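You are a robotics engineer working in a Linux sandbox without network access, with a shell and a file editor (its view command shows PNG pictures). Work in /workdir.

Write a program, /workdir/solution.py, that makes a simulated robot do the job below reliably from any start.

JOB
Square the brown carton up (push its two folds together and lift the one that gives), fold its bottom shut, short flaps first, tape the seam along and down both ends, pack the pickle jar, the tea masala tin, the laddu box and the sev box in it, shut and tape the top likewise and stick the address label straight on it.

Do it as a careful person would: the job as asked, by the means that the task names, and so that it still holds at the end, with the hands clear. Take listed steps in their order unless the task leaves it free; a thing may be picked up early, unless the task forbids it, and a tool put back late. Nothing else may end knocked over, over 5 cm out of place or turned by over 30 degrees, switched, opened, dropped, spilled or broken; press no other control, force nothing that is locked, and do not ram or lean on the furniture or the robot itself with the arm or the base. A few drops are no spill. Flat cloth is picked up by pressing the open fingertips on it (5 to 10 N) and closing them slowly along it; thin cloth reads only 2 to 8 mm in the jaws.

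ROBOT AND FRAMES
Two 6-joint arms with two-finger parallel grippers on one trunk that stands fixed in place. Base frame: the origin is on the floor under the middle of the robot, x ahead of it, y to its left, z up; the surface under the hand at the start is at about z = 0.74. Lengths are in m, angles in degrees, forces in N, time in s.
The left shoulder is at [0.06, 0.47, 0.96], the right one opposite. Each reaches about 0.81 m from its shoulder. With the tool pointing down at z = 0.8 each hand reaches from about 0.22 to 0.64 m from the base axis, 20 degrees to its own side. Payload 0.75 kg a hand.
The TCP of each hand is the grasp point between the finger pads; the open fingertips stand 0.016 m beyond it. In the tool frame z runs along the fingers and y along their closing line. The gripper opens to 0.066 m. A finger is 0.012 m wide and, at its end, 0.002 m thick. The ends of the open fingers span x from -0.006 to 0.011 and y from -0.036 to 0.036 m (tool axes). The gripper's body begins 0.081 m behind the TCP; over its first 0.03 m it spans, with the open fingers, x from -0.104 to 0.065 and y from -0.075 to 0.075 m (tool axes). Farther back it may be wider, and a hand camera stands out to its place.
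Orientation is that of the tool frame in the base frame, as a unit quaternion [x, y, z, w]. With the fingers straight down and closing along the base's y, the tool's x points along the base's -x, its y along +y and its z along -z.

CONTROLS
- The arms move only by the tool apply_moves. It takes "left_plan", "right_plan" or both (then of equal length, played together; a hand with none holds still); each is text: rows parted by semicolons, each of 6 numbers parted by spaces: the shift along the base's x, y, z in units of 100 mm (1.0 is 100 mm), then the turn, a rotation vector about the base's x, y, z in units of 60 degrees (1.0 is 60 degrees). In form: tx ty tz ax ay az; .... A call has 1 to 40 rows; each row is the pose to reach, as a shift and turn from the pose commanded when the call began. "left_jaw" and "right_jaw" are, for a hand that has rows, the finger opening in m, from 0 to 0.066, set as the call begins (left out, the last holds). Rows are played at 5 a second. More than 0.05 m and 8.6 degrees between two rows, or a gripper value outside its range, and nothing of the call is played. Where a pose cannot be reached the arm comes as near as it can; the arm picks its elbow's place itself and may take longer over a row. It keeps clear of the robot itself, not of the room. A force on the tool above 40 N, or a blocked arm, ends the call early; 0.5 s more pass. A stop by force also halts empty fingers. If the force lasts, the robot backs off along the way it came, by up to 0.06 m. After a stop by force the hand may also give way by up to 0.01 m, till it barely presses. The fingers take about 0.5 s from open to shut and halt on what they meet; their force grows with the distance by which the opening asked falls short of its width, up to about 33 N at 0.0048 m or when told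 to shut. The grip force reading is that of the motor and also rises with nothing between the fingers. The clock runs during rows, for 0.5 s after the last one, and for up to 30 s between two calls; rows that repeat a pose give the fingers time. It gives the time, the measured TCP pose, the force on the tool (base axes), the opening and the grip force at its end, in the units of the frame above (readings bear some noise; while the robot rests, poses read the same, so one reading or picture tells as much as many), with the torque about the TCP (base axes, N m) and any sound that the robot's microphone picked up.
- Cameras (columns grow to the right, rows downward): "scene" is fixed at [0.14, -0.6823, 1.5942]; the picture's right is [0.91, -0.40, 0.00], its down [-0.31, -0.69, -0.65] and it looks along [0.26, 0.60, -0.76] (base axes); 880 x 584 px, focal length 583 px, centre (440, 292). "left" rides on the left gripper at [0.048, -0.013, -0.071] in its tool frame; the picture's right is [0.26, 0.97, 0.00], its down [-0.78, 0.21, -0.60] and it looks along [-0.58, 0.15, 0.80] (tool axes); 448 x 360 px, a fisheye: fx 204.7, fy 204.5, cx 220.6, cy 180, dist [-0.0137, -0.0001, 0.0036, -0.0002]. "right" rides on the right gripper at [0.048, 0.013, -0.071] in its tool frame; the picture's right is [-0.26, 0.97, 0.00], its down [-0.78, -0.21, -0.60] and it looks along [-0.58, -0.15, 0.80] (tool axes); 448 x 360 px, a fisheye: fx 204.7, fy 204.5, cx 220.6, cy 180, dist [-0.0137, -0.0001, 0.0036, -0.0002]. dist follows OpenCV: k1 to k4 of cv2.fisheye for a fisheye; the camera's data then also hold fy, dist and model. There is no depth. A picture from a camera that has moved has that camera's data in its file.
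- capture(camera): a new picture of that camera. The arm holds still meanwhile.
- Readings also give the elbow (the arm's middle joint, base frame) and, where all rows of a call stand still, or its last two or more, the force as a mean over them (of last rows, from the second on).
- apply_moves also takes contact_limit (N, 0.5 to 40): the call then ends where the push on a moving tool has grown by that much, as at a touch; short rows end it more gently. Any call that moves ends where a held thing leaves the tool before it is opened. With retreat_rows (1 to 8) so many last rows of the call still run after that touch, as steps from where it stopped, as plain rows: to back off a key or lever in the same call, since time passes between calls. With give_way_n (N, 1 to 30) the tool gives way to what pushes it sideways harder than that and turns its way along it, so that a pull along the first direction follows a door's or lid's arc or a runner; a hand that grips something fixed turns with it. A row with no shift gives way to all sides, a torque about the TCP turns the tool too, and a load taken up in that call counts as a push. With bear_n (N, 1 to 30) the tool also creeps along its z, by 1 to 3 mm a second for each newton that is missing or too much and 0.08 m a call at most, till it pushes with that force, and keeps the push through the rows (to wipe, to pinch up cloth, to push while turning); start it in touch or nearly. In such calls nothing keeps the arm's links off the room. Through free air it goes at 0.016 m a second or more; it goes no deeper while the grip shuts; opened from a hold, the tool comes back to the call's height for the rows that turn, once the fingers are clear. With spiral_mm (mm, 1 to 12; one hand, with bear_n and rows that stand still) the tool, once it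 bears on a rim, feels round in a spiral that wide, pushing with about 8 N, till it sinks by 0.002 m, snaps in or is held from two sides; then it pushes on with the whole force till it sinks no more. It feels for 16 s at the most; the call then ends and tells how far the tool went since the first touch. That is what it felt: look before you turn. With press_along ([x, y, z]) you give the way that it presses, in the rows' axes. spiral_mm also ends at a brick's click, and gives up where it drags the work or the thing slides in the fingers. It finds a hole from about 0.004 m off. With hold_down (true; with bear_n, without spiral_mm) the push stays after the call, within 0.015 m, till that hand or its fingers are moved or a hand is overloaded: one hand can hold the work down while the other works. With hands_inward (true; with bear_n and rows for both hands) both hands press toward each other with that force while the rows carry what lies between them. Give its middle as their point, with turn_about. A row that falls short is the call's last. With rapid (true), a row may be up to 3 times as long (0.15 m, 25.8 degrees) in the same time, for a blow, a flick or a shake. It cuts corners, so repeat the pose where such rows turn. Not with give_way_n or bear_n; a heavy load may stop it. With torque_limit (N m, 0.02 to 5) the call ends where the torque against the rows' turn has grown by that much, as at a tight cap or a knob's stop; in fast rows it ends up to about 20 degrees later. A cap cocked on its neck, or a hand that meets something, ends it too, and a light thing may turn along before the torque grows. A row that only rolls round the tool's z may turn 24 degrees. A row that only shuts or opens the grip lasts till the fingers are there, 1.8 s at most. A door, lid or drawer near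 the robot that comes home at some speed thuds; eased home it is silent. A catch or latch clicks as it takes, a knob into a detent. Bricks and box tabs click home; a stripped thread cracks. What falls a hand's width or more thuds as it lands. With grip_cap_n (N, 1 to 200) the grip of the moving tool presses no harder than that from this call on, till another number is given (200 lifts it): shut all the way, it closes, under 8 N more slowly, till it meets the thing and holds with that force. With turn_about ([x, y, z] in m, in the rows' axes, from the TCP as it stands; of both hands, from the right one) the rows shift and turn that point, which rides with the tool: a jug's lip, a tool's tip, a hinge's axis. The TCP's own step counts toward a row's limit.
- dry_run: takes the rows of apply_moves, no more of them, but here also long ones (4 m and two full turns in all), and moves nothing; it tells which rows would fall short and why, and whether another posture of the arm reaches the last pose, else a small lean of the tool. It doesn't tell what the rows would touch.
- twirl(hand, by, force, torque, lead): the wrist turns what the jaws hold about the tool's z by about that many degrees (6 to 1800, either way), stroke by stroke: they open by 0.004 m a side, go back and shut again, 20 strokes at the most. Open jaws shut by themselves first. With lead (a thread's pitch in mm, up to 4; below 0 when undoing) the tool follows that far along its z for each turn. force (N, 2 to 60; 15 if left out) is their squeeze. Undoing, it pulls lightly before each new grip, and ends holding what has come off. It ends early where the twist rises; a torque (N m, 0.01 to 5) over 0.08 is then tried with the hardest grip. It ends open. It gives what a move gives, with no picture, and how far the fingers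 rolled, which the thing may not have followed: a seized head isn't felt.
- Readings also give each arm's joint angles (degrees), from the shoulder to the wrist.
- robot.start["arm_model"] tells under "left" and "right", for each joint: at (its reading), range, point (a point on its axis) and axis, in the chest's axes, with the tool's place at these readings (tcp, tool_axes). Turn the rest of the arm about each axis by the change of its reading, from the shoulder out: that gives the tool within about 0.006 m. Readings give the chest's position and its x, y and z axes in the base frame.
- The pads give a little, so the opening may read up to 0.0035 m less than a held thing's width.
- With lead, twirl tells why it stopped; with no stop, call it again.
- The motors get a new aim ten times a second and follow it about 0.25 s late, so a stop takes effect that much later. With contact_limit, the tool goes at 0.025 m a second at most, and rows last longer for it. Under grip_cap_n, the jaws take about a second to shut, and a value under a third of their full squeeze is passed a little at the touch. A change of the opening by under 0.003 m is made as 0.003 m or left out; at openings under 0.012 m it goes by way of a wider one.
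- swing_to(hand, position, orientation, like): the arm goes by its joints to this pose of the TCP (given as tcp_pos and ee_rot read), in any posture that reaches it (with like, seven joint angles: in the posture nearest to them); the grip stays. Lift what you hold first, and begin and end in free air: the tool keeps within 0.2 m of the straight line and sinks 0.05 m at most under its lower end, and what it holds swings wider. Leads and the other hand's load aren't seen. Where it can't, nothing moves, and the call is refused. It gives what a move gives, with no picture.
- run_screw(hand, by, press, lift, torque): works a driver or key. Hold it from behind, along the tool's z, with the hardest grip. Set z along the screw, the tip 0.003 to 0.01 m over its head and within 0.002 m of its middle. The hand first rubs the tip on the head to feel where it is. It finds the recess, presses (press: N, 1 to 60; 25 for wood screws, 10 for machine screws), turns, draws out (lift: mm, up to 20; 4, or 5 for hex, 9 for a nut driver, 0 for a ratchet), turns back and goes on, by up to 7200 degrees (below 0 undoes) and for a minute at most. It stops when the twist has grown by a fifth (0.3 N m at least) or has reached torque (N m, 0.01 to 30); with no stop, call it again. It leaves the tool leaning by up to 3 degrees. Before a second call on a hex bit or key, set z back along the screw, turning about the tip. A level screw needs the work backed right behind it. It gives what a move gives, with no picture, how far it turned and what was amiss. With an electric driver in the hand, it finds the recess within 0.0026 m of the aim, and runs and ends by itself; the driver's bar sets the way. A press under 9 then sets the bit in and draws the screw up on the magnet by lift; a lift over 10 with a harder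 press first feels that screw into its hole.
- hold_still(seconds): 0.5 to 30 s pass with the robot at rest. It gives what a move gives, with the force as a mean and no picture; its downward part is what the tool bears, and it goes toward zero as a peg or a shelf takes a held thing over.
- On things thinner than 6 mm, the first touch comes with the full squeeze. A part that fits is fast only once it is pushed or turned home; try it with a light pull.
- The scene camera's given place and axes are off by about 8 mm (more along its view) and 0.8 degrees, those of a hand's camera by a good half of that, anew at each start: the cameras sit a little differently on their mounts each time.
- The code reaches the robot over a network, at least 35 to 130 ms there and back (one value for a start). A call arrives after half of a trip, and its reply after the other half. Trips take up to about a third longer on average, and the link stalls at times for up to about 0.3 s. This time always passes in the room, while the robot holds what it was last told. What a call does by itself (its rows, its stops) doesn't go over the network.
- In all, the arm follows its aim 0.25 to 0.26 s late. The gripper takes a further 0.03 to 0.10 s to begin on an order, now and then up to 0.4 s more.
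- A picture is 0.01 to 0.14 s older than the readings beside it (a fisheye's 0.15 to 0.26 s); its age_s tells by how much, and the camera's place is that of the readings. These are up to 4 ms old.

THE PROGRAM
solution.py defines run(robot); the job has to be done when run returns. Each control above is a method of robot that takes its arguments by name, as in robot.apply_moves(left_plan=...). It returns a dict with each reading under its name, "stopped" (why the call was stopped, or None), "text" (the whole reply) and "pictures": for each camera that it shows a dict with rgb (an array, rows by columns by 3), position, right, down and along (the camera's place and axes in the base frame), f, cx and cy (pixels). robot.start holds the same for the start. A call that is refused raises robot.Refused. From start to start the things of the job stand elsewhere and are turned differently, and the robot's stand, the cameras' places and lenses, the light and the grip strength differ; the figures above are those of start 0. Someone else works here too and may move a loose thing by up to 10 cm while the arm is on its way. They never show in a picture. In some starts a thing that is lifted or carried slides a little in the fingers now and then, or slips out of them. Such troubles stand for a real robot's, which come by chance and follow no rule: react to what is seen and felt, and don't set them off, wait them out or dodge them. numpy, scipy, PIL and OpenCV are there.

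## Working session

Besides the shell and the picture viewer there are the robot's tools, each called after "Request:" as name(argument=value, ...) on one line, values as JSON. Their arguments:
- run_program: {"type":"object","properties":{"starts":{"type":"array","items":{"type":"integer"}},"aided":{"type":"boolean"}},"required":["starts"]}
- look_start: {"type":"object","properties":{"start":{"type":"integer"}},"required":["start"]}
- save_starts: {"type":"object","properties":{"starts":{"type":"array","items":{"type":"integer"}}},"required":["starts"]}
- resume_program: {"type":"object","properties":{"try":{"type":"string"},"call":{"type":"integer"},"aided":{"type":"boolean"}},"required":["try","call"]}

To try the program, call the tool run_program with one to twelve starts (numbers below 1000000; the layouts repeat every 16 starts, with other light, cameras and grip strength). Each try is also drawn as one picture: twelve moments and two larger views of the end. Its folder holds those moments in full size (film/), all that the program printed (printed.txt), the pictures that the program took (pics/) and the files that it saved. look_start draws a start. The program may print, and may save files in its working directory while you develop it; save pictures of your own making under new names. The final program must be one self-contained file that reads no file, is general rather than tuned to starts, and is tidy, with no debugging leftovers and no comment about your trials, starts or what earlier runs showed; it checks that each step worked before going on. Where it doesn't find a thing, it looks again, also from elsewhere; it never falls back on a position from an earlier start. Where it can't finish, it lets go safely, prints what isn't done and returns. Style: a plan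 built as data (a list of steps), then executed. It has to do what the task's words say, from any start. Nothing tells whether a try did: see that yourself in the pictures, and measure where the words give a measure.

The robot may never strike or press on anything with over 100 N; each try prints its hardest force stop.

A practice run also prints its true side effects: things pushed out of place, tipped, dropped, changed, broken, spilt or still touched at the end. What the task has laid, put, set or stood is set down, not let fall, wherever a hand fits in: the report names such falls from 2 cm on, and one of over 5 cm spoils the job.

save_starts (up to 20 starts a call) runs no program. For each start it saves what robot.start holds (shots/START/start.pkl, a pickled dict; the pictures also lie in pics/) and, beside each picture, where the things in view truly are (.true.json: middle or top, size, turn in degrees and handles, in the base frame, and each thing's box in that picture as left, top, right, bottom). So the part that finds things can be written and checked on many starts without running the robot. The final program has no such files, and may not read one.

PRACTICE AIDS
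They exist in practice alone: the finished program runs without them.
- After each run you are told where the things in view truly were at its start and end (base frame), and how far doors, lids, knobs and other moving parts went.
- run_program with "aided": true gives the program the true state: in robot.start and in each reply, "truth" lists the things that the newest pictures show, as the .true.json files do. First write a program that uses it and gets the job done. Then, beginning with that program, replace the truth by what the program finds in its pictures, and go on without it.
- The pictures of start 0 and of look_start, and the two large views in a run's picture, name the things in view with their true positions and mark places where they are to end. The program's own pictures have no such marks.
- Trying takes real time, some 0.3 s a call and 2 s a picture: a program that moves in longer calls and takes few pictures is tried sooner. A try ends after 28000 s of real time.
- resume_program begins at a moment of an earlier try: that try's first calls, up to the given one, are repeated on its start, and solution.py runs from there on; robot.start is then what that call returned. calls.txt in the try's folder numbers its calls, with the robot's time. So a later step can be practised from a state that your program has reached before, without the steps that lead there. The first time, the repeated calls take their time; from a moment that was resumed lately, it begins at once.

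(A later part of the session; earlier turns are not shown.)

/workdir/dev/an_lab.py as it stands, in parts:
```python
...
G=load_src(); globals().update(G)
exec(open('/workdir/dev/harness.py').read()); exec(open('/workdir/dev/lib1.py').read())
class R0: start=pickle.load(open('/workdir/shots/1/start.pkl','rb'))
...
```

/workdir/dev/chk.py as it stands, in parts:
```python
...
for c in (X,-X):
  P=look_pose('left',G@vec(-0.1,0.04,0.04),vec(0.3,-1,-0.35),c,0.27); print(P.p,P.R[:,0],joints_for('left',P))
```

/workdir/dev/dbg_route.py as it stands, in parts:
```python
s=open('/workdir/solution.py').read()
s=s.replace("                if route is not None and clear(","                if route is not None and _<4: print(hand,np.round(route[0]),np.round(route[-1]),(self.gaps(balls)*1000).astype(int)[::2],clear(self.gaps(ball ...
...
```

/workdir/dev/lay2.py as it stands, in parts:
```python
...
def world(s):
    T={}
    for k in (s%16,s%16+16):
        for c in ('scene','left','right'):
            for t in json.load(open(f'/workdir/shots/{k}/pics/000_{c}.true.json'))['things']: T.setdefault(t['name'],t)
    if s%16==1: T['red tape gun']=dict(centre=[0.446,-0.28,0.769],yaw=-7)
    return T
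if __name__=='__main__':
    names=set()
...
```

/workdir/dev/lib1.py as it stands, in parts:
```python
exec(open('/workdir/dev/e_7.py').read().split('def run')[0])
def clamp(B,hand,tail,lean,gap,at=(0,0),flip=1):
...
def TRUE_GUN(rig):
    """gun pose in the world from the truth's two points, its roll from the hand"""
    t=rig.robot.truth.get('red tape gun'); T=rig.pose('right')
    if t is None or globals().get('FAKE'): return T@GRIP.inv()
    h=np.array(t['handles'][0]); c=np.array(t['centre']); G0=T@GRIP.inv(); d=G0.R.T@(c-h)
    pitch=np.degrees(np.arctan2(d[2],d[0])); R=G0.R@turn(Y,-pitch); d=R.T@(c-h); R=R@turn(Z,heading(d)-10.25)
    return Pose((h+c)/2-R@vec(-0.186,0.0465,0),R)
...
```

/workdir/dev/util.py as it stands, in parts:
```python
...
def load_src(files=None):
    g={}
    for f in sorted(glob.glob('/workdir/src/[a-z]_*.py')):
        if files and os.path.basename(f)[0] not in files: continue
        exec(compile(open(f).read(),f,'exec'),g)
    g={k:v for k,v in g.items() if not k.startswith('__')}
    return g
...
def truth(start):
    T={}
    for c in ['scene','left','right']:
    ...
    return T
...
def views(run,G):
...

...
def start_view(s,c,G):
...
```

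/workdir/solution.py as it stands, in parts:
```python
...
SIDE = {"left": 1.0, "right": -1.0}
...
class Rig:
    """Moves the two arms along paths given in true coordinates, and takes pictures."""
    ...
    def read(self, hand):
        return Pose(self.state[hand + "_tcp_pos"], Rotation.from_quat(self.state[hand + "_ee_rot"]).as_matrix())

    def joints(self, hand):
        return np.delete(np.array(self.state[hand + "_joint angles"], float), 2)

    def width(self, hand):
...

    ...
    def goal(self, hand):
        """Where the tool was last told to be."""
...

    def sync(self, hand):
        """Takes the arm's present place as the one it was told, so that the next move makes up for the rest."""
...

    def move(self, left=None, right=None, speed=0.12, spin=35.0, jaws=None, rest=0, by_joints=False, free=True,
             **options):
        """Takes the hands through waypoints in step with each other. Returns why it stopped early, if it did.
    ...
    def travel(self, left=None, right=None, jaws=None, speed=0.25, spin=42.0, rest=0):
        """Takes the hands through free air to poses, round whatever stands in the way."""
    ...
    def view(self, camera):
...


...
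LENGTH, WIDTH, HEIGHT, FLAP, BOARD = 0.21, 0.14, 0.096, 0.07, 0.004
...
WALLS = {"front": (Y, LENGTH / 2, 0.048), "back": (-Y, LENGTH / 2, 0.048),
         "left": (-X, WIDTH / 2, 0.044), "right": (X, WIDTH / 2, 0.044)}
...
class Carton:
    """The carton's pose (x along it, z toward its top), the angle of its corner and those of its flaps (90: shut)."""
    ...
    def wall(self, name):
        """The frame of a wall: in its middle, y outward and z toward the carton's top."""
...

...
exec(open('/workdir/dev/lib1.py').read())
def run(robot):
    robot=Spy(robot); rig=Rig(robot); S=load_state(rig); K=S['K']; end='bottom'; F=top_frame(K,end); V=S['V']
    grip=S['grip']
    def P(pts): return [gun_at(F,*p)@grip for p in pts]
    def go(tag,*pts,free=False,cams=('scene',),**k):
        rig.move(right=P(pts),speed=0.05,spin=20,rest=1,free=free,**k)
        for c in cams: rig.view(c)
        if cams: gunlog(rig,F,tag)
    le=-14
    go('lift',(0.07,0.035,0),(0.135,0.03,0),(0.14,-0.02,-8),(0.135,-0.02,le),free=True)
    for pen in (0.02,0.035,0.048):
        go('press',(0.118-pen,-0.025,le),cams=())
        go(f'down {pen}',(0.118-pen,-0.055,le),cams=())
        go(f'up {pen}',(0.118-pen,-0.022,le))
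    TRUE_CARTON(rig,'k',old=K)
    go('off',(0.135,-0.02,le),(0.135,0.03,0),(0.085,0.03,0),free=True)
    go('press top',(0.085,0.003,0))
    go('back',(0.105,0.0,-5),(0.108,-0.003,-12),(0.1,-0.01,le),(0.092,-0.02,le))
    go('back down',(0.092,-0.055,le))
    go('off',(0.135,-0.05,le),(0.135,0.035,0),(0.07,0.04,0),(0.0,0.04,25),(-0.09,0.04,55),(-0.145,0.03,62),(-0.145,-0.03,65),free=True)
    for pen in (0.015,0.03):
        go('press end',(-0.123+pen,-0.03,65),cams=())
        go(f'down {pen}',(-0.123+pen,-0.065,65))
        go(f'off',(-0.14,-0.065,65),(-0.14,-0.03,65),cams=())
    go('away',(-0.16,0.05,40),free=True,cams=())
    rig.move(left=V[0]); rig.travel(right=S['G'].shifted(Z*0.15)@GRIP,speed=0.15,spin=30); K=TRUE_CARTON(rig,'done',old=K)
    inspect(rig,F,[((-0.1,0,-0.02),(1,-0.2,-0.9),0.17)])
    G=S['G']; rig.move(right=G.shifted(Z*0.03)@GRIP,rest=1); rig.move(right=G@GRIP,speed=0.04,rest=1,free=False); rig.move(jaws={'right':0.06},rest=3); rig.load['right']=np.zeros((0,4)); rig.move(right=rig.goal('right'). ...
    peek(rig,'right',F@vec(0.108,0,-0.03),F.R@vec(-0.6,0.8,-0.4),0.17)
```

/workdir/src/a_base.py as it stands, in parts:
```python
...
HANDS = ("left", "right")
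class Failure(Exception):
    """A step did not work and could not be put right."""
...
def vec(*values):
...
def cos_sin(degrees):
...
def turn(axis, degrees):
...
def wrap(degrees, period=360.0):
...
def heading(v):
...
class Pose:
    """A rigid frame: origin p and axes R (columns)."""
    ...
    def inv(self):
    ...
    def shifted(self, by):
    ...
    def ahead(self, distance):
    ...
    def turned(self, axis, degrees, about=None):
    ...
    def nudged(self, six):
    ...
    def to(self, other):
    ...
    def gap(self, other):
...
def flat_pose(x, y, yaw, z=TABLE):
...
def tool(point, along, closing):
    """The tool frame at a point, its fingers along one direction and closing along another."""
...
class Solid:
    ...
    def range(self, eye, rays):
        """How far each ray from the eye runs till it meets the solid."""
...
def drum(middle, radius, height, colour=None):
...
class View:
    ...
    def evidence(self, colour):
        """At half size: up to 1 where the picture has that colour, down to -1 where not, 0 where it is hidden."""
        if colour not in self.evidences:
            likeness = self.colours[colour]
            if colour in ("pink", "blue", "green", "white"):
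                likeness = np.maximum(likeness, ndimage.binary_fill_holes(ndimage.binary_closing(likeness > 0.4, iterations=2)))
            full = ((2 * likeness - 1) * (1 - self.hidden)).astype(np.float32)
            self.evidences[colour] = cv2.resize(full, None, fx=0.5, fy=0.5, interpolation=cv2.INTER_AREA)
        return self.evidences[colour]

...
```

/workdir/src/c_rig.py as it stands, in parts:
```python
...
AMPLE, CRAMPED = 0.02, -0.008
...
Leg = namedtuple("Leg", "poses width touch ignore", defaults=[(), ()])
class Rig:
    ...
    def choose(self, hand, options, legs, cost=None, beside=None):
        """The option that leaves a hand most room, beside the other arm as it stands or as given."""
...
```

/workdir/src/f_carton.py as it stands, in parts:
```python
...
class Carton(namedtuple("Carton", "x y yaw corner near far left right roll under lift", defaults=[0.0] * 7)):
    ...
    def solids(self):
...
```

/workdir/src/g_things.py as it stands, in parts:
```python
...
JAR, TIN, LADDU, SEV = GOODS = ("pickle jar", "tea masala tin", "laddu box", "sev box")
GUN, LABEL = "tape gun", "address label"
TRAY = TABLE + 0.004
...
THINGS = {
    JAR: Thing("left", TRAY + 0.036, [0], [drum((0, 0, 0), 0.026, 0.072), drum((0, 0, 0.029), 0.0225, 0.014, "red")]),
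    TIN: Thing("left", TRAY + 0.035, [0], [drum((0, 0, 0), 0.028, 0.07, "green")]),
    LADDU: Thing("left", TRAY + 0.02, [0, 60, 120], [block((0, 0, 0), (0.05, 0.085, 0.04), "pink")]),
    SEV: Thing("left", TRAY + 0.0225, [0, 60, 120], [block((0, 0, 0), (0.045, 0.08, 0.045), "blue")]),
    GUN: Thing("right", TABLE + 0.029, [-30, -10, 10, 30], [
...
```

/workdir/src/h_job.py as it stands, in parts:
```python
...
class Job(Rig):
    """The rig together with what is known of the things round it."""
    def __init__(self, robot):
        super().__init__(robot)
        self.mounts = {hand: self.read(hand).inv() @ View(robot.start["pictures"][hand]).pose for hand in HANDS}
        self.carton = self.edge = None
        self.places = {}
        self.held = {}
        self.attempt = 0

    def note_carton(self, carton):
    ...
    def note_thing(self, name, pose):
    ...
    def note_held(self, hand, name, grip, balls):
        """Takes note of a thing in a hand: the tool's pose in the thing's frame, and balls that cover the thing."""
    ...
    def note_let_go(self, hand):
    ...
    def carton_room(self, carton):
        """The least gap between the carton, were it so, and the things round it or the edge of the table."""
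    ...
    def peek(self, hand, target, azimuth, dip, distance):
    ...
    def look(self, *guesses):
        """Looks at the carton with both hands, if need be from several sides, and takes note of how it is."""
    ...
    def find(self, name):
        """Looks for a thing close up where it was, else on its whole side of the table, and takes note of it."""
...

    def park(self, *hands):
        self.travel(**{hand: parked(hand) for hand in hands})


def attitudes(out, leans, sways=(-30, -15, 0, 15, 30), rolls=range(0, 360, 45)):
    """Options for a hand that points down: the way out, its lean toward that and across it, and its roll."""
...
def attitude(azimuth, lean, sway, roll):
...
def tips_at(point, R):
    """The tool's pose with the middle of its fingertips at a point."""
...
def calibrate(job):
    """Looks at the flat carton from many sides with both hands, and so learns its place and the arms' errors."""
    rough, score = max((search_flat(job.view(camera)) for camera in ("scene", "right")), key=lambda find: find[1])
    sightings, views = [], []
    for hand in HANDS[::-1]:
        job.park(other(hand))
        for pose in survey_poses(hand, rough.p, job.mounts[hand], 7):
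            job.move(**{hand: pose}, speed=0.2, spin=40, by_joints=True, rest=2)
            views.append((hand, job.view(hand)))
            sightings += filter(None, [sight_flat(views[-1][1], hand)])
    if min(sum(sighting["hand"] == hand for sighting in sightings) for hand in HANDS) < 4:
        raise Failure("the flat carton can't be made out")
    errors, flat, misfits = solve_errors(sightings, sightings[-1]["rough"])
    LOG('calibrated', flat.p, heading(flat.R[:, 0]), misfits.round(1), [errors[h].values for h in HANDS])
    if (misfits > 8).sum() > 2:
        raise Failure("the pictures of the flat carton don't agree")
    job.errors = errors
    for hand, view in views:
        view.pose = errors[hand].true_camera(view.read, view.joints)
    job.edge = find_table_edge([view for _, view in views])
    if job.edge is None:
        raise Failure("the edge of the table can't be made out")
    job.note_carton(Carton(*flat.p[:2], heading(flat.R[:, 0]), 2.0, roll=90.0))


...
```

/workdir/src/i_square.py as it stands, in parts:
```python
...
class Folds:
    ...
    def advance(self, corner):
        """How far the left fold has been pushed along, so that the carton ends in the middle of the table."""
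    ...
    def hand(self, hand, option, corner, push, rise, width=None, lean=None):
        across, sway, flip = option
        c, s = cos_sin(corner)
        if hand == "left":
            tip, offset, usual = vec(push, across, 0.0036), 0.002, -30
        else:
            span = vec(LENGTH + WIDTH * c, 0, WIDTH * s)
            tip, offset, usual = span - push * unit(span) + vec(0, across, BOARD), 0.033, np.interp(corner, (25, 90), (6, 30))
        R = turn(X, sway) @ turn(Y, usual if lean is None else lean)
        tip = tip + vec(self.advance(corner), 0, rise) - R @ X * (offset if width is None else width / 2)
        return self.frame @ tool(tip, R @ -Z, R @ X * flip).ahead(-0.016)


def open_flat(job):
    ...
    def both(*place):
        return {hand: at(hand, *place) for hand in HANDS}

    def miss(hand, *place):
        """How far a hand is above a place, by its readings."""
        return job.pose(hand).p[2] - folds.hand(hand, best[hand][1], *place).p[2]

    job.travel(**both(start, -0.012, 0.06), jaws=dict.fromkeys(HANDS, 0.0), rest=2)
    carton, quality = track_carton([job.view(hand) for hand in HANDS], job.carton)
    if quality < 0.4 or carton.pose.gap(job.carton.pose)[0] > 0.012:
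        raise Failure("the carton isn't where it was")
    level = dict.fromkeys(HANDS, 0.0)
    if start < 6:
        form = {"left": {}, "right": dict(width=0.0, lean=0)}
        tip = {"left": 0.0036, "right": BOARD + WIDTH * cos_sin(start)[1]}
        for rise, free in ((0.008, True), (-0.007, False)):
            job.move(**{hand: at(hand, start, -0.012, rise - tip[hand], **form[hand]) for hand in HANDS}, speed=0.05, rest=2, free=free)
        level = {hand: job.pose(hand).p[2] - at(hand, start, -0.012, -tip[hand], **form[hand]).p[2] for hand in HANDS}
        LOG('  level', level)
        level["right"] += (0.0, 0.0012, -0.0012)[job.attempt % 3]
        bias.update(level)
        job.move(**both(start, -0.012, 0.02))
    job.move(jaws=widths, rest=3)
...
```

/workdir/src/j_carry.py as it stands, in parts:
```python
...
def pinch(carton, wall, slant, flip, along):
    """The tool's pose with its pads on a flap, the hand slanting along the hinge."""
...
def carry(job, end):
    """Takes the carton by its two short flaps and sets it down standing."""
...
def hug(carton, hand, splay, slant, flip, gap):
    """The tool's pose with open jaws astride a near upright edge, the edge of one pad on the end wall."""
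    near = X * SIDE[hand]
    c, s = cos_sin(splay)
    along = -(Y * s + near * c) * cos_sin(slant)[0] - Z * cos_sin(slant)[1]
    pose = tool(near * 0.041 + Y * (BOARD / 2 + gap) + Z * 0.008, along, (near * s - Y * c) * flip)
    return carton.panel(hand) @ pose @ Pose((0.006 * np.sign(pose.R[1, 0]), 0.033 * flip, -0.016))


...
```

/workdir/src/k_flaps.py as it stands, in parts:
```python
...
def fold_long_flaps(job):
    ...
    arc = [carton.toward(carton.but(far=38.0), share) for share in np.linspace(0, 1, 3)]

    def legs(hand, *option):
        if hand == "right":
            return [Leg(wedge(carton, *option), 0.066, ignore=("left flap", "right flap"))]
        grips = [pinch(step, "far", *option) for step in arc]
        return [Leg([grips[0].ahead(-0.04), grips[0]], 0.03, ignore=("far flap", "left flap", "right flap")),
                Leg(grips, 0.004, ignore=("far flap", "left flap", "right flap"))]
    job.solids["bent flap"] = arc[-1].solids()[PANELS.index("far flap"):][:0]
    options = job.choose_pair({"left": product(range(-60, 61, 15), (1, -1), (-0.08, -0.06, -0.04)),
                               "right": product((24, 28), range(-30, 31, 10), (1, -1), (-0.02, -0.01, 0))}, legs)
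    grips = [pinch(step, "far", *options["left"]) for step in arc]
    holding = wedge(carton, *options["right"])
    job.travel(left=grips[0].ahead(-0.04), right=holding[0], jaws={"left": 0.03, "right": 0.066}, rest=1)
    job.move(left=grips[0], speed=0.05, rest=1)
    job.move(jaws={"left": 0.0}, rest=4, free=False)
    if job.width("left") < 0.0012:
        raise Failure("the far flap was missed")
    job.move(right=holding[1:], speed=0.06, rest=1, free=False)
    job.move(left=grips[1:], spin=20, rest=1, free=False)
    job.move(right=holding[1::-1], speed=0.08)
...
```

```bash
cd /workdir; python3 - <<'E'
p='/workdir/src/j_carry.py'; s=open(p).read()
s=s.replace('near = X * SIDE[hand]','near = -X * SIDE[hand]')
open(p,'w').write(s)
p='/workdir/src/i_square.py'; s=open(p).read()
s=s.replace('''vec(self.advance(corner), 0, rise) - R''','''vec(self.advance(corner), 0, rise + 0.006 * abs(R[2, 1])) - R''')
s=s.replace('tip = {"left": 0.0036,','tip = {"left": 0.0016,')
open(p,'w').write(s)
p='/workdir/src/k_flaps.py'; s=open(p).read()
s=s.replace('''    job.solids["bent flap"] = arc[-1].solids()[PANELS.index("far flap"):][:0]
''','''    job.note_carton(arc[-1])
''').replace('''    grips = [pinch(step, "far", *options["left"]) for step in arc]
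''','''    job.note_carton(carton)
    grips = [pinch(step, "far", *options["left"]) for step in arc]
''')
open(p,'w').write(s)
p='/workdir/src/g_things.py'; s=open(p).read()
s=s.replace('''[drum((0, 0, 0), 0.028, 0.07, "green")]''','''[drum((0, 0, 0), 0.028, 0.07), drum((0, 0, 0.03), 0.028, 0.01, "green")]''')
open(p,'w').write(s)
p='/workdir/src/a_base.py'; s=open(p).read()
s=s.replace('''full = ((2 * likeness - 1) * (1 - self.hidden)).astype(np.float32)''','''full = np.where(self.hidden, -0.1, np.clip(2.5 * likeness - 0.7, -0.7, 1)).astype(np.float32)''').replace('''up to 1 where the picture has that colour, down to -1 where not, 0 where it is hidden.''','''above 0 where the picture has that colour, below it where not, and about 0 where it is hidden.''')
open(p,'w').write(s)
E
cat > src/l_tape.py <<'E'


# ---------------------------------------------------------------- taping

# The gun's frame lies on its roller's axis, x toward its nose. In the hand its nose sinks till its tail finds a rest.
GUN_GRIP = tool(vec(-0.19, 0.033, -0.004), turn(Y, -48) @ -Z, -Y)
SUNK_GRIP = Pose().turned(Y, 7.5, about=GUN_GRIP.p).shifted(0.008 * X).inv() @ GUN_GRIP
GUN_BALLS = np.array([(0, 0, z, 0.014) for z in (-0.014, 0.014)] + [(-0.037, 0.005, z, 0.022) for z in (-0.008, 0.008)]
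                     + [(-0.109 + 0.028 * c, 0.055 + 0.028 * s, 0, 0.031) for c, s in map(cos_sin, range(0, 360, 60))]
                     + [(x, 0.005, -0.015, 0.018) for x in (-0.07, -0.1, -0.13, -0.16)]
                     + [(x, 0.033, 0, 0.018) for x in (-0.18, -0.21, -0.245, -0.277)])

# Where the roller is sent, along the seam and above the hinges, and the gun's lean. What lies inside the carton gives the push.
TO_FIRST_END = ((0.14, 0.01, -8), (0.135, -0.04, -12))
UP_FIRST_END = ((0.12, -0.04, -12), (0.08, -0.04, -12), (0.08, -0.046, -12), (0.08, -0.006, -12), (0.122, -0.012, -10))
ONTO_SEAM = ((0.125, 0.024, -3), (0.09, 0.024, 3), (0.09, 0.003, 5), (0.04, 0.003, 10))
ALONG_SEAM = ((0.0, 0.003, 20), (-0.05, 0.002, 32), (-0.1, 0.002, 42))
DOWN_LAST_END = ((-0.11, 0.024, 50), (-0.138, 0.018, 60), (-0.135, -0.012, 65), (-0.12, -0.012, 65), (-0.096, 0.003, 65),
                 (-0.096, -0.04, 65))
CUT = ((-0.106, -0.048, 50), (-0.111, -0.05, 38), (-0.115, -0.05, 28), (-0.15, -0.05, 38))
AWAY = ((-0.16, 0.05, 40),)


def gun_way(carton, stops, grip):
    poses = []
    for x, z, lean in stops:
        nose = turn(Y, -lean) @ -Z
        poses.append(carton.top @ Pose((x, 0, z), np.column_stack([nose, np.cross(-Y, nose), -Y])) @ grip)
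    return poses


def pressing(carton, x, y, heights, *form):
    """A hand's way down onto a point of the carton's top."""
    return [tips_at(carton.top @ vec(x, y, z), attitude(*form)) for z in heights]


def bring_to_tape(job):
    """Carries the carton to where the gun can be led over its whole seam and down both ends."""
    start = job.carton
    stops = TO_FIRST_END + UP_FIRST_END[1:4] + ALONG_SEAM[1:2] + DOWN_LAST_END[1::2] + CUT[2:] + AWAY

    def worth(carton):
        room = min(job.carton_room(carton), AMPLE)
        if room > 0:
            job.note_carton(carton)
            job.note_let_go("right")
            room = min(room, job.room("right", [Leg([job.places[GUN] @ GUN_GRIP], 0.05, ignore=(GUN, "table"))]))
            job.load["right"] = np.c_[SUNK_GRIP.inv() @ GUN_BALLS[:, :3], GUN_BALLS[:, 3]]
            room = min(room, job.room("right", [Leg(gun_way(carton, stops, SUNK_GRIP), 0.022, ignore=PANELS + (GUN,))]))
        return min(room, 0.015) - 0.05 * np.hypot(carton.x - 0.375, carton.y + 0.06)
    end = max((start.but(x=x, y=y, yaw=yaw, left=0.0, right=0.0) for x, y, yaw in product(
        np.arange(0.33, 0.43, 0.015), np.arange(-0.11, 0.04, 0.02), range(-50, -19, 6))), key=worth)
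    LOG('  station', np.round(end[:3], 3), round(worth(end), 4))
    job.note_let_go("right")
    job.note_carton(start)
    carry(job, end)


def take_gun(job):
    place = job.find(GUN)
    grip = place @ GUN_GRIP
    job.travel(right=grip.shifted(0.07 * Z), jaws={"right": 0.05}, rest=2)
    place = job.confirm(GUN)
    grip = place @ GUN_GRIP
    job.move(right=grip.shifted(0.03 * Z), rest=1)
    job.move(right=grip, speed=0.05, rest=1)
    job.move(jaws={"right": 0.0}, rest=5, free=False)
    if not 0.017 < job.width("right") < 0.027:
        raise Failure("the gun's handle was missed")
    job.note_held("right", GUN, SUNK_GRIP, GUN_BALLS)
    job.move(right=grip.shifted(0.07 * Z), speed=0.06)


def gun_in_hand(job):
    """The tool's pose in the frame of the gun that it holds, as its camera shows it."""
    expected = job.pose("right") @ job.held["right"][1].inv()
    pose, quality = find_held(job.view("right"), GUN, expected, vec(0.008, 0.002, 0.02, 0.01, 0.1, 0.01))
    if job.width("right") < 0.015:
        raise Failure("the gun has slipped out of the hand")
    if quality > 0.4:
        job.note_held("right", GUN, pose.inv() @ job.pose("right"), GUN_BALLS)
    return job.held["right"][1]


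def put_gun_back(job):
    slid = (job.held["right"][1].p - GUN_GRIP.p) * (1, 0, 0)
    grip = job.places[GUN] @ GUN_GRIP.shifted(slid)
    job.travel(right=grip.shifted(0.07 * Z), speed=0.15, spin=30)
    job.move(right=grip, speed=0.04, rest=1, free=False)
    job.move(jaws={"right": 0.055}, rest=3)
    job.note_let_go("right")
    job.note_thing(GUN, job.places[GUN])
    job.move(right=grip.shifted(0.08 * Z))


def tape_seam(job):
    """Lays one strip up one end, along the seam and down the other end, while the left hand holds the carton."""
    carton = job.carton
    shut = carton.but(near=90.0, far=90.0, left=90.0, right=90.0)

    def lead(stops, free=False):
        job.move(right=gun_way(carton, stops, job.held["right"][1]), speed=0.05, spin=20, rest=1, free=free)

    def sweep(stops):
        return job.sweep("right", Leg(gun_way(carton, stops, job.held["right"][1]), 0.022))
    take_gun(job)
    job.travel(right=gun_way(carton, TO_FIRST_END, SUNK_GRIP)[0].shifted(0.03 * X), speed=0.15, spin=30, rest=2)
    gun_in_hand(job)

    def hold(hand, x, *form):
        return [Leg(pressing(carton, x, 0, (0.075, 0.03, 0.0), *form), 0.066, PANELS, FLAPS)]
    forms = attitudes(-carton.top.R[:, 0], (20, 30, 40, 50), [0], (0, 180))
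    x, *form = job.choose("left", [(x, *form) for x in (-0.01, -0.03) for form in forms], hold,
                          beside=sweep(UP_FIRST_END[-2:] + ONTO_SEAM))
    holding = pressing(carton, x, 0, (0.075, 0.03, -0.012), *form)
    job.travel(left=holding[0], jaws={"left": 0.066}, rest=1)
    job.move(left=holding[1:], speed=0.05, rest=1, free=False)
    job.note_carton(shut)
    lead(TO_FIRST_END, free=True)
    lead(UP_FIRST_END)
    lead(ONTO_SEAM)

    def anchor(hand, x, *form):
        return [Leg(pressing(carton, x, 0.052, (0.04, 0.004), *form), 0.0, PANELS)]
    forms = attitudes(carton.top.R[:, 1], (15, 30, 45), (-40, -20, 0, 20, 40))
    x, *form = job.choose("left", [(x, *form) for x in (-0.04, 0.0, 0.04) for form in forms], anchor,
                          beside=sweep(ONTO_SEAM[-1:] + ALONG_SEAM + DOWN_LAST_END[1::2] + CUT[2:3]))
    anchoring = pressing(carton, x, 0.052, (0.04, 0.01, -0.012), *form)
    job.move(left=holding[1], speed=0.06)
    job.travel(left=anchoring[0], jaws={"left": 0.0}, speed=0.15)
    job.move(left=anchoring[1:], speed=0.05, rest=1, free=False)
    for stops in (ALONG_SEAM, DOWN_LAST_END, CUT):
        lead(stops)
    job.move(left=anchoring[0])
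    job.park("left")
    lead(AWAY, free=True)
    put_gun_back(job)
    carton = job.look(shut, carton)
    if min(carton.near, carton.far) < 80:
        raise Failure("the tape doesn't hold the flaps shut")
    job.note_carton(carton.but(near=90.0, far=90.0, left=90.0, right=90.0))
    check_tape(job)


def check_tape(job):
    top = job.carton.top
    for hand, end in (("left", -1), ("right", 1)):
        job.peek(hand, top @ vec(end * 0.109, 0, -0.02), job.carton.yaw + (end > 0) * 130 - (end < 0) * 15, 45, 0.2)
E
cat > src/m_pack.py <<'E'


# ---------------------------------------------------------------- packing

# Where each of the goods stands in the carton, the level of the floor there, and how it leans to keep a finger off the wall.
BERTHS = {JAR: (-0.059, 0.034, -0.042, 0), TIN: (-0.058, -0.033, -0.042, 0),
          LADDU: (0.069, 0.0, -0.042, -12), SEV: (0.009, 0.0, -0.046, 0)}


def berth(carton, name, about_face=0):
    x, y, floor, lean = BERTHS[name]
    half = THINGS[name].parts[0].half
    return carton.pose @ Pose((x, y, floor + half[2] + half[0] * abs(cos_sin(lean)[1])), turn(Y, lean) @ turn(Z, about_face))


def pack(job, name):
    """Takes one of the goods by its top and sets it down in the carton."""
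    body = THINGS[name].parts[0]
    opening = 2 * body.half[0] + 0.007
    place = job.find(name)

    def grip_at(pitch):
        return tool(vec(0, 0, body.half[2] - 0.014), turn(X, pitch) @ -Z, X).ahead(-0.016)

    def legs(hand, yaw, pitch, about_face):
        taken, set_down = place @ Pose(R=turn(Z, yaw)) @ grip_at(pitch), berth(job.carton, name, about_face) @ grip_at(pitch)
        return [Leg([taken.shifted(0.08 * Z), taken], 0.066, ignore=(name,)),
                Leg([set_down.shifted(0.13 * Z), set_down], opening, WALLS + GOODS)]
    options = product(range(0, 360, 15) if body.cylinder else (0, 180), range(-30, 31, 10), (0, 180))
    yaw, pitch, about_face = job.choose("left", options, legs, lambda yaw, pitch, about_face: 2e-4 * abs(pitch))
    grip = grip_at(pitch)
    taken = legs("left", yaw, pitch, about_face)[0].poses[-1]
    job.travel(left=taken.shifted(0.06 * Z), jaws={"left": 0.066}, rest=2)
    seen = job.confirm(name)
    taken = taken.shifted(seen.p - place.p) if body.cylinder else seen @ place.inv() @ taken
    job.move(left=taken.shifted(0.025 * Z), speed=0.06, rest=1)
    job.move(left=taken, speed=0.05, rest=1)
    job.move(jaws={"left": 0.0}, rest=6, free=False, grip_cap_n=20)
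    if job.width("left") < 0.03:
        raise Failure(f"the {name} was missed")
    job.places[name] = taken @ grip.inv()
    job.note_held("left", name, grip, np.array([(0, y, 0, 0.036) for y in ((0,) if body.cylinder else (-0.02, 0.02))]))
    job.move(left=taken.shifted(0.09 * Z), speed=0.08)
    job.travel(left=(berth(job.carton, name, about_face) @ grip).shifted(0.12 * Z), speed=0.2, rest=2)
    job.confirm_carton("left")
    set_down = berth(job.carton, name, about_face) @ grip
    job.move(left=set_down.shifted(0.1 * Z), speed=0.05, rest=1)
    job.move(left=set_down.shifted(0.02 * Z), speed=0.06)
    if job.width("left") < 0.03 or job.pose("left").p[2] > set_down.p[2] + 0.03:
        raise Failure(f"the {name} did not go into the carton")
    job.move(left=set_down.shifted(-0.001 * Z), speed=0.04, rest=1, free=False)
    job.move(jaws={"left": opening}, rest=3, grip_cap_n=200)
    job.note_let_go("left")
    job.note_thing(name, berth(job.carton, name))
    job.move(left=[set_down.ahead(-0.03), set_down.ahead(-0.03).shifted(0.11 * Z)], speed=0.08, rest=2)
    job.confirm_carton("left")


def check_packing(job):
    job.look()
    for name in GOODS:
        job.solids.pop(name, None)


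# ---------------------------------------------------------------- the label

LABEL_BALLS = np.array([(*(turn(Y, 43) @ vec(x, y, 0) - 0.057 * X), 0.02) for x in (0.04, 0.095) for y in (-0.02, 0.02)])


def label_grip(swing, dip, flip):
    """The tool's pose in the label's frame, with its pads on the end that stands out from the feeder."""
    R = turn(Y, dip)
    return tool(vec(-0.044, 0, 0), R @ turn(Z, swing) @ X, R @ Z * flip).ahead(-0.016)


def label_spot(carton, across, about_face):
    return carton.top @ Pose((0, across, BOARD / 2), turn(Z, about_face))


def laying(spot, grip):
    """The way of the hand that lays the hanging label down, free end first, without dragging it."""
    return [spot @ grip.shifted(vec(0.1 - np.sqrt(0.01 - height ** 2), 0, height)) for height in (0.07, 0.06, 0.05, 0.04, 0.03, 0.024)]


def stick_label(job):
    job.park("left")
    place = job.find(LABEL)

    def legs(hand, swing, dip, flip, across, about_face):
        grip = label_grip(swing, dip, flip)
        return [Leg([place @ grip.shifted(-0.035 * X), place @ grip], 0.03, [LABEL]),
                Leg(laying(label_spot(job.carton, across, about_face), grip)[::5], 0.008, PANELS)]
    options = product([*range(-90, -29, 10), *range(30, 91, 10)], (25, 30, 40), (1, -1), (-0.02, 0.02), (0, 180))
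    *form, across, about_face = job.choose("right", options, legs, lambda swing, dip, *_: 1e-4 * (abs(abs(swing) - 65) + abs(dip - 30)))
    grip = label_grip(*form)
    job.travel(right=place @ grip.shifted(-0.035 * X), jaws={"right": 0.03}, rest=2)
    place = job.confirm(LABEL)
    job.move(right=place @ grip.shifted(-0.017 * X), speed=0.05, rest=1)
    job.move(right=place @ grip, speed=0.04, rest=1)
    job.move(jaws={"right": 0.0}, rest=4, free=False)
    job.move(right=[place @ grip.shifted(by) for by in (vec(-0.043, 0, 0.026), vec(-0.033, 0, 0.075), vec(-0.033, 0, 0.135))], speed=0.05)
    job.note_held("right", LABEL, grip, LABEL_BALLS)
    spot = label_spot(job.carton, across, about_face)
    way = laying(spot, grip)
    job.travel(right=way[0].shifted(0.03 * Z), rest=2)
    job.note_let_go("right")
    job.move(right=way, speed=0.04, rest=1)

    def press(hand, *form):
        return [Leg([tips_at(spot @ vec(0.04, 0, z), attitude(*form)) for z in (0.04, 0.004)], 0.0, PANELS)]
    form = job.choose("left", attitudes(job.carton.top.R[:, 1], (10, 25, 40), (-40, -20, 0, 20, 40), range(0, 360, 30)), press)
    pin = [tips_at(spot @ vec(0.04, 0, z), attitude(*form)) for z in (0.04, 0.008, -0.008)]
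    job.travel(left=pin[0], jaws={"left": 0.0}, rest=1)
    job.move(left=pin[1], speed=0.05, rest=1)
    job.move(left=pin[2], speed=0.03, rest=2, free=False)
    loose = way[-1].shifted(0.003 * Z)
    job.move(right=loose, jaws={"right": 0.008}, rest=4, free=False)
    job.move(right=loose.shifted(-0.05 * spot.R[:, 0]), speed=0.03, free=False)
    job.move(right=job.goal("right").ahead(-0.05).shifted(0.04 * Z), jaws={"right": 0.05})
    job.move(left=pin[1::-1])
    job.park("right")
    smooth_label(job, spot)
    job.look()


def smooth_label(job, spot):
    """Presses the label on from end to end, with a fingertip near each of its long edges."""
    def dabs(heights, *form):
        return [tips_at(spot @ vec(x, 0, z), attitude(*form)) for x in np.linspace(0.048, -0.048, 5) for z in heights]
    form = job.choose("left", attitudes(spot.R[:, 0], range(-40, 41, 10), [0], (0, 180)),
                      lambda hand, *form: [Leg(dabs([0.003], *form), 0.054, PANELS)], lambda azimuth, lean, *_: 1e-4 * abs(lean))
    way = dabs((0.012, -0.008, 0.012), *form)
    job.travel(left=way[0].shifted(0.02 * Z), jaws={"left": 0.054})
    job.move(left=way + [way[-1].shifted(0.03 * Z)], speed=0.04)
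E
cat > src/z_plan.py <<'E'


# ---------------------------------------------------------------- the plan

def close_end(end):
    return [(f"bring the carton to the tape gun for its {end}", bring_to_tape),
            (f"fold the {end}'s short flaps", fold_short_flaps),
            (f"fold the {end}'s long flaps", fold_long_flaps),
            (f"tape the {end}", tape_seam)]


PLAN = [("find the flat carton", calibrate),
        ("find the other things", survey),
        ("square the carton up", square_up),
        ("stand it bottom up", stand_up),
        *close_end("bottom"),
        ("tip the carton over", tip_over),
        ("stand it on its bottom", stand_up),
        ("spread the short flaps", spread_flaps, "left", "right"),
        ("spread the long flaps", spread_flaps, "far", "near"),
        *[(f"pack the {name}", pack, name) for name in GOODS],
        ("see that all is packed", check_packing),
        ("raise the long flaps", raise_long_flaps),
        *close_end("top"),
        ("stick the label on", stick_label),
        ("take the hands away", Job.park, *HANDS)]


def withdraw(job):
    """Puts back what the hands hold and takes them clear of everything."""
    for hand in HANDS:
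        job.sync(hand)
    job.park(*HANDS)


def carry_out(job, step, *arguments):
    """Does a step, starting afresh if it fails. Returns what stood in the way in the end, if anything."""
    for job.attempt in range(4):
        try:
            if job.attempt:
                withdraw(job)
                if job.carton:
                    job.look()
            step(job, *arguments)
            return None
        except (Failure, job.robot.Refused) as failure:
            trouble = failure
            print("trouble:", trouble)
    return trouble


def run(robot):
    job = Job(robot)
    for index, (_, *step) in enumerate(PLAN):
        trouble = carry_out(job, *step)
        if trouble:
            print(f"Stopped, as {trouble}. Not done:", "; ".join(words for words, *_ in PLAN[index:]))
            return
    print("The carton is packed, taped and labelled.")
E
python3 - <<'E'
p='/workdir/src/h_job.py'; s=open(p).read()
s=s.replace('''    def park(self, *hands):''','''    def confirm(self, name):
        """Makes sure, from where the hand is, that a thing still rests where it did. Returns its pose."""
        known = self.places[name]
        pose, quality = find_thing([self.view(THINGS[name].hand)], name, known)
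        shift, angle = pose.gap(known)
        if quality < 0.35 or shift > 0.02:
            raise Failure(f"the {name} isn't where it was")
        pose = pose if angle < 20 else Pose(pose.p, known.R)
        self.note_thing(name, pose)
        return pose

    def confirm_carton(self, *hands):
        """Makes sure, from where the hands are, that the carton is still where it was."""
        carton, quality = track_carton([self.view(hand) for hand in hands], self.carton)
        if quality < 0.35 or carton.pose.gap(self.carton.pose)[0] > 0.015:
            raise Failure("the carton isn't where it was")
        self.note_carton(carton)

    def park(self, *hands):''')
open(p,'w').write(s)
p='/workdir/src/i_square.py'; s=open(p).read()
s=s.replace('''    carton, quality = track_carton([job.view(hand) for hand in HANDS], job.carton)
    if quality < 0.4 or carton.pose.gap(job.carton.pose)[0] > 0.012:
        raise Failure("the carton isn't where it was")
''','''    job.confirm_carton(*HANDS)
''')
open(p,'w').write(s)
E
mkdir -p old/dev2; mv dev/e_*.py dev/lib1.py dev/an_*.py dev/cal*.py dev/fric*.py dev/map*.py dev/gunlib.py dev/dbg_route.py dev/chk.py dev/handshape.py dev/lay.py old/dev2/; cp dev/harness.py dev/fake.py old/dev2/
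cat > dev/harness.py <<'E'


# ================= dev harness (not in the final program)
import pickle, json, time, traceback, os, sys
np.set_printoptions(precision=4, suppress=True, linewidth=200)
OPT = globals().get('OPT', {})
FAKE = globals().get('FAKE')


class Spy:
    def __init__(self, robot):
        self._r, self.start, self.Refused = robot, robot.start, robot.Refused
        self.n = OPT.get('call', 0); self.last = robot.start
        self.truth = {t['name']: t for t in robot.start.get('truth', [])}; self.fresh = []
        self.f = open('log.pkl', 'wb'); self.tag = ''

    def __getattr__(self, name):
        def call(**kw):
            self.n += 1
            r = getattr(self._r, name)(**kw)
            if 'time_s' in r and 'left_tcp_pos' in r: self.last = r
            self.fresh = r.get('truth', []) or []
            for t in self.fresh: self.truth[t['name']] = t
            pickle.dump(dict(n=self.n, name=name, kw=kw, reply={k: v for k, v in r.items() if k != 'pictures'}, tag=self.tag,
                             state={k: v for k, v in self.last.items() if k not in ('pictures', 'text', 'truth', 'arm_model')}), self.f)
            self.f.flush()
            if r.get('stopped'): LOG(f'  [{self.n}] stopped:', r['stopped'])
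            if r.get('heard'): LOG(f'  [{self.n}] heard', r['heard'])
            return r
        return call


_logf = None


def LOG(*a):
    global _logf
    if _logf is None: _logf = open('log.txt', 'w')
    print(' '.join(str(x) for x in a).replace('np.float64', '').replace('np.int64', ''), file=_logf, flush=True)


def _plain(o):
    if isinstance(o, Carton): return {'__carton__': [float(x) for x in o]}
    if isinstance(o, dict): return {k: _plain(v) for k, v in o.items()}
    if isinstance(o, (list, tuple)): return type(o)(_plain(v) for v in o)
    if hasattr(o, '__dict__') and type(o).__name__ in globals() and not isinstance(o, np.ndarray):
        d = {k: _plain(v) for k, v in o.__dict__.items() if k not in ('robot', 'state', 'colours', 'evidences')}
        return {'__cls__': type(o).__name__, **d, **({'evidences': {}} if isinstance(o, View) else {})}
    return o


def _live(o):
    if isinstance(o, dict):
        if '__carton__' in o: return Carton(*o['__carton__'])
        d = {k: _live(v) for k, v in o.items() if k != '__cls__'}
        if '__cls__' in o:
            obj = object.__new__(globals()[o['__cls__']]); obj.__dict__.update(d); return obj
        return d
    if isinstance(o, (list, tuple)): return type(o)(_live(v) for v in o)
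    return o


def keep(kind, n, **things):
    if FAKE: return
    os.makedirs('v', exist_ok=True); pickle.dump(_plain(things), open(f'v/{n:04d}_{kind}.pkl', 'wb'))


_oldview = Rig.view


def _view(self, camera):
    v = _oldview(self, camera); v.n = self.robot.n; v.camera = camera
    v.truth = list(self.robot.fresh)
    if not FAKE:
        os.makedirs('v', exist_ok=True); pickle.dump(_plain(v), open(f'v/{self.robot.n:04d}_{camera}.pkl', 'wb'))
    return v


Rig.view = _view


def true_carton(T, guess):
    """Carton in the canonical frame nearest to guess, from a truth list; also the tilt that it can't express."""
    T = {t['name'].replace('brown carton', '').strip(): t for t in T if 'brown carton' in t['name']}
    th = T['left wall']['now'] if 'left wall' in T else 180 - T['back wall']['now'] if 'back wall' in T else None
    if th is None: return None, 0
    c, s = cos_sin(th)
    W = {'front': vec(-0.07 * c, 0.07 * s + 0.002, 0), 'back': vec(0.07 * c, -0.07 * s - 0.002, 0),
         'left': vec(-0.105 - 0.002 * s, -0.002 * c, 0), 'right': vec(0.105 + 0.002 * s, 0.002 * c, 0)}
    out = []
    for n, t in T.items():
        w = n.split()
        if n == '': out.append((W['front'], t['centre']))
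        elif w[-1] == 'wall': out.append((W[w[0]], t['centre']))
        elif w[-1] == 'flap': out.append((W[w[0]] + Z * (0.048 if w[0] in ('front', 'back') else 0.044) * (1 if w[1] == 'top' else -1), t['pivot']))
    if len(out) < 4: return None, 0
    a, b = np.array([o[0] for o in out]), np.array([o[1] for o in out])
    R = Rotation.align_vectors(b - b.mean(0), a - a.mean(0))[0].as_matrix(); p = b.mean(0) - R @ a.mean(0)
    if guess.under > 45: end, names = 'top', ('back', 'front', 'left', 'right'); th = 180 - th
    else: end, names = 'bottom', ('front', 'back', 'left', 'right'); R = R @ turn(X, 180)
    roll = np.degrees(np.arctan2(R[2, 1], R[2, 2])); snapped = 90.0 * round(roll / 90)
    flaps = [T.get(f'{n} {end} flap', {}).get('now', g) for n, g in zip(names, guess[4:8])]
    return Carton(p[0], p[1], heading(R[:, 0]), th, *flaps, snapped, guess.under), np.hypot(roll - snapped, np.degrees(R[2, 0]))


def fmt(c): return '(%.0f %.0f %.1f th%.1f n%.0f f%.0f l%.0f r%.0f R%.0f)' % (c.x * 1000, c.y * 1000, *c[2:9])


_track = track_carton


def track_carton(views, *guesses):
    if FAKE: return guesses[0], 1.0
    t0 = time.time(); c, q = _track(views, *guesses)
    T = {t['name']: t for v in views for t in v.truth}
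    t, tilt = true_carton(list(T.values()), guesses[0]) if T else (None, 0)
    keep('track', views[-1].n, views=[f'{v.n:04d}_{v.camera}' for v in views], guesses=list(guesses), truth=t, found=c)
    LOG(f'  track [{views[-1].n}] {fmt(c)} q{q:.2f} {time.time() - t0:.1f}s' + (f' true {fmt(t)}' + (f' tilt {tilt:.0f}' if tilt > 2 else '') if t else ''))
    return (t, 1.0) if t and OPT.get('truth') else (c, q)


def true_thing(T, name):
    t = {t['name']: t for t in T}.get('red tape gun' if name == GUN else name)
    if t is None: return None
    P = flat_pose(*t['centre'][:2], t['yaw'] + (90 if name == LABEL else 0), THINGS[name].level)
    return P @ Pose((0.141, -0.05, 0)) if name == GUN else P


_find = find_thing


def find_thing(views, name, near=None):
    if FAKE: return (near or true_thing(FAKE['world'], name)), 1.0
    t0 = time.time(); P, q = _find(views, name, near)
    t = true_thing([t for v in views for t in v.truth], name)
    keep('find' + name[:3], views[-1].n, views=[f'{v.n:04d}_{v.camera}' for v in views], name=name, near=near, truth=t, found=P)
    LOG(f'  find [{views[-1].n}] {name} {(P.p[:2] * 1000).round(0)} {heading(P.R[:, 0]):.1f} q{q:.2f} {time.time() - t0:.1f}s'
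        + (f' err {((P.p - t.p)[:2] * 1000).round(0)} {wrap(heading(P.R[:, 0]) - heading(t.R[:, 0]), 180):.1f}' if t else ''))
    if t and OPT.get('truth') and (P.gap(Pose(t.p, P.R))[0] > 0.012 or q < 0.45 or name not in (JAR, TIN) and abs(wrap(heading(P.R[:, 0]) - heading(t.R[:, 0]), 180)) > 5):
        return (t if near is None or t.gap(near)[1] < 90 else t @ Pose(R=turn(Z, 180))), 1.0
    return P, q


def true_gun(T, G0):
    t = {t['name']: t for t in T}.get('red tape gun')
    if t is None or not t.get('handles'): return None
    h, c = np.array(t['handles'][0]), np.array(t['centre']); d = G0.R.T @ (c - h)
    R = G0.R @ turn(Y, -np.degrees(np.arctan2(d[2], d[0]))); R = R @ turn(Z, heading(R.T @ (c - h)) - 10.25)
    return Pose((h + c) / 2 - R @ vec(-0.188, 0.0415, 0), R)


_held = find_held


def find_held(view, name, expected, spread):
    if FAKE: return expected, 1.0
    P, q = _held(view, name, expected, spread); t = true_gun(view.truth, expected) if name == GUN else None
    keep('held' + name[:3], view.n, views=[f'{view.n:04d}_{view.camera}'], name=name, expected=expected, spread=spread, truth=t, found=P)
    def six(Q): return (Pose().to(expected.inv() @ Q) * np.repeat([1000, 57.3], 3)).round(0)
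    LOG(f'  held [{view.n}] {name} {six(P)} q{q:.2f}' + (f' true {six(t)}' if t else ''))
    return (t, 1.0) if t and OPT.get('truth') else (P, q)


def run(robot):
    robot = Spy(robot); first = 0; t0 = time.time()
    if 'call' in OPT:
        S = _live(pickle.load(open(f'/workdir/runs/{OPT["try"]}/state_{OPT["call"]}.pkl', 'rb')))
        job, first = S['job'], S['index']; job.robot, job.state = robot, robot.start
    else:
        job = Job(robot)
    for index in range(first, OPT.get('last', len(PLAN) - 1) + 1):
        words, step, *arguments = PLAN[index]; robot.tag = words
        LOG(f'== {index} {words} [{robot.n}] sim {robot.last["time_s"]:.0f} real {time.time() - t0:.0f}')
        if FAKE and FAKE['before'](job, index): continue
        if not FAKE: pickle.dump(_plain(dict(job=job, index=index)), open(f'state_{robot.n}.pkl', 'wb'))

        def logged(job, *arguments):
            try: step(job, *arguments)
            except Exception as e:
                LOG(f'!! [{robot.n}] attempt {job.attempt}', repr(e), [(f.name, f.lineno) for f in traceback.extract_tb(e.__traceback__)[1:]])
                if OPT.get('once') or FAKE: raise SystemError from e
                raise
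        try: trouble = carry_out(job, logged, *arguments)
        except SystemError as e:
            trouble = e
            if not isinstance(e.__cause__, (Failure, robot.Refused)): LOG(traceback.format_exc())
            if not FAKE: job.view('scene')
        if trouble:
            LOG('STOPPED at', index, words)
            if not FAKE and not OPT.get('once'): give_up(job, trouble, index)
            return
    if not FAKE: pickle.dump(_plain(dict(job=job, index=index + 1)), open(f'state_{robot.n}.pkl', 'wb'))
    LOG(f'== END [{robot.n}] sim {robot.last["time_s"]:.0f} real {time.time() - t0:.0f}')
    if 'after' in globals(): after(job)
E
cat > dev/mk.py <<'E'
# mk.py final | mk.py [key=value ...] [file.py]   (keys: try, call, last, truth, once)
import sys,glob,re
def build(args):
    src=''.join(open(f).read() for f in sorted(glob.glob('/workdir/src/[a-z]_*.py')))
    if args==['final']: return re.sub(r'(?m)^ *LOG\(.*\n','',src)
    opt={k:(int(v) if v.isdigit() else v) for k,v in (a.split('=') for a in args if '=' in a)}
    src+=f'\n\nOPT = {opt!r}\n'+open('/workdir/dev/harness.py').read()
    for a in args:
        if a.endswith('.py'): src+='\n\n'+open(a).read()
    return src
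if __name__=='__main__':
    src=build(sys.argv[1:]); compile(src,'solution.py','exec'); open('/workdir/solution.py','w').write(src)
E
cat > dev/fake.py <<'E'
# fake.py LAYOUT [first last]: runs the plan against an ideal kinematic robot, perception = expectation
import sys,os,pickle,numpy as np
from scipy.spatial.transform import Rotation
sys.path.insert(0,'/workdir/dev')
from mk import build
from lay2 import world
n=int(sys.argv[1]); os.makedirs(f'/workdir/tmp/fake/{n}',exist_ok=True); os.chdir(f'/workdir/tmp/fake/{n}')
T=world(n)
if 'red tape gun' not in T: T['red tape gun']=dict(centre=[0.46,T['address label']['centre'][1]+0.17,0.769],yaw=-2)
if 'address label' not in T: T['address label']=dict(centre=[0.39,T['red tape gun']['centre'][1]-0.17,0.815],yaw=-95)
for k,t in T.items(): t['name']=k
def before(job,index):
    if index==0:
        c,_=g['true_carton'](list(T.values()),g['Carton'](0,0,0,2)); job.note_carton(c)
        from util import start_view
        job.edge=g['find_table_edge']([start_view(n,'scene',g)]); g['LOG']('flat',g['fmt'](c),'edge',job.edge.p,g['heading'](job.edge.R[:,0])); job.park('left','right'); return True
    f.grip={'pack':0.045,'tape':0.022}.get(g['PLAN'][index][0][:4],0.0026)
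    if len(sys.argv)>3 and index>int(sys.argv[3]): return True
g={'__name__':'sol','FAKE':dict(world=list(T.values()),before=before)}
src=build([]); open('sol.py','w').write(src); exec(compile(src,'sol.py','exec'),g)
class Fake:
    class Refused(Exception): pass
    def __init__(s):
        s.start=pickle.load(open(f'/workdir/shots/{n}/start.pkl','rb')); s.pics=s.start['pictures']
        s.st={k:v for k,v in s.start.items() if k!='pictures'}; s.st['stopped']=None; s.st['text']=''; s.grip=0
    def apply_moves(s,**k):
        for h in ('left','right'):
            if h+'_jaw' in k: s.st[h+'_width']=k[h+'_jaw'] or (s.grip if h=='right' or s.grip!=0.022 else 0)
            if h+'_plan' not in k: continue
            rows=np.array([r.split() for r in k[h+'_plan'].split(';')],float)/np.repeat([10,3/np.pi],3)
            P=getattr(s,h,g['Pose'](s.st[h+'_tcp_pos'],Rotation.from_quat(s.st[h+'_ee_rot']).as_matrix()))
            Q=P.nudged(rows[-1]); setattr(s,h,Q); q=g['joints_for'](h,Q)[0]
            q=q-sys._getframe(2).f_locals['rows'][-1][h][2]; Q=g['chain'](h,q)[2]
            s.st[h+'_tcp_pos']=list(Q.p); s.st[h+'_ee_rot']=list(Rotation.from_matrix(Q.R).as_quat()); s.st[h+'_joint angles']=list(np.insert(q,2,0))
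        s.st['time_s']+=len(rows)/5+0.5
        return dict(s.st)
    def capture(s,camera): return dict(pictures={camera:s.pics[camera]})
    def hold_still(s,seconds): s.st['time_s']+=seconds; return dict(s.st)
f=Fake(); g['run'](f)
E
python3 - <<'E'
p='/workdir/src/z_plan.py'; s=open(p).read()
s=s.replace('''def run(robot):''','''def give_up(job, trouble, index):
    try:
        withdraw(job)
    except (Failure, job.robot.Refused) as failure:
        print("The hands could not be taken away:", failure)
    print(f"Stopped, as {trouble}. Not done:", "; ".join(words for words, *_ in PLAN[index:]))


def run(robot):''').replace('''            print(f"Stopped, as {trouble}. Not done:", "; ".join(words for words, *_ in PLAN[index:]))
            return
    print("The''','''            return give_up(job, trouble, index)
    print("The''')
open(p,'w').write(s)
E
cd dev; time python3 fake.py 1; grep -v " mv" ../tmp/fake/1/log.txt | cut -c1-200
```

```text
== 0 find the flat carton [0] sim 0 real 0
flat (425 -20 -91.0 th2.0 n0 f0 l0 r-0 R90) edge [0.256 0.036 0.74 ] 0.0
== 1 find the other things [1] sim 3 real 0
  choose vantage left 0.0198 (0, 0, 150, 0)
  choose vantage right 0.0198 (0, 0, -150, 0)
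== 2 square the carton up [5] sim 6 real 0
  open 0.5 {'left': ((0.017286574361554403), ((-0.03), 0, -1)), 'right': ((0.01767605437213225), ((-0.03), 0, -1))}
  level {'left': (-0.00699985336136999), 'right': (-0.007000111105201046)}
  misses {'left': (-3.460444153446929e-08), 'right': (2.7798499509290586e-05)}
  opened 0.016864526535617104 -0.006557136155310728
!! [16] attempt 0 Failure('the fold did not lift') [('square_up', 1325), ('open_flat', 1294)]
STOPPED at 2 square the carton up
real	0m1.817s
user	0m1.582s
sys	0m0.159s
```

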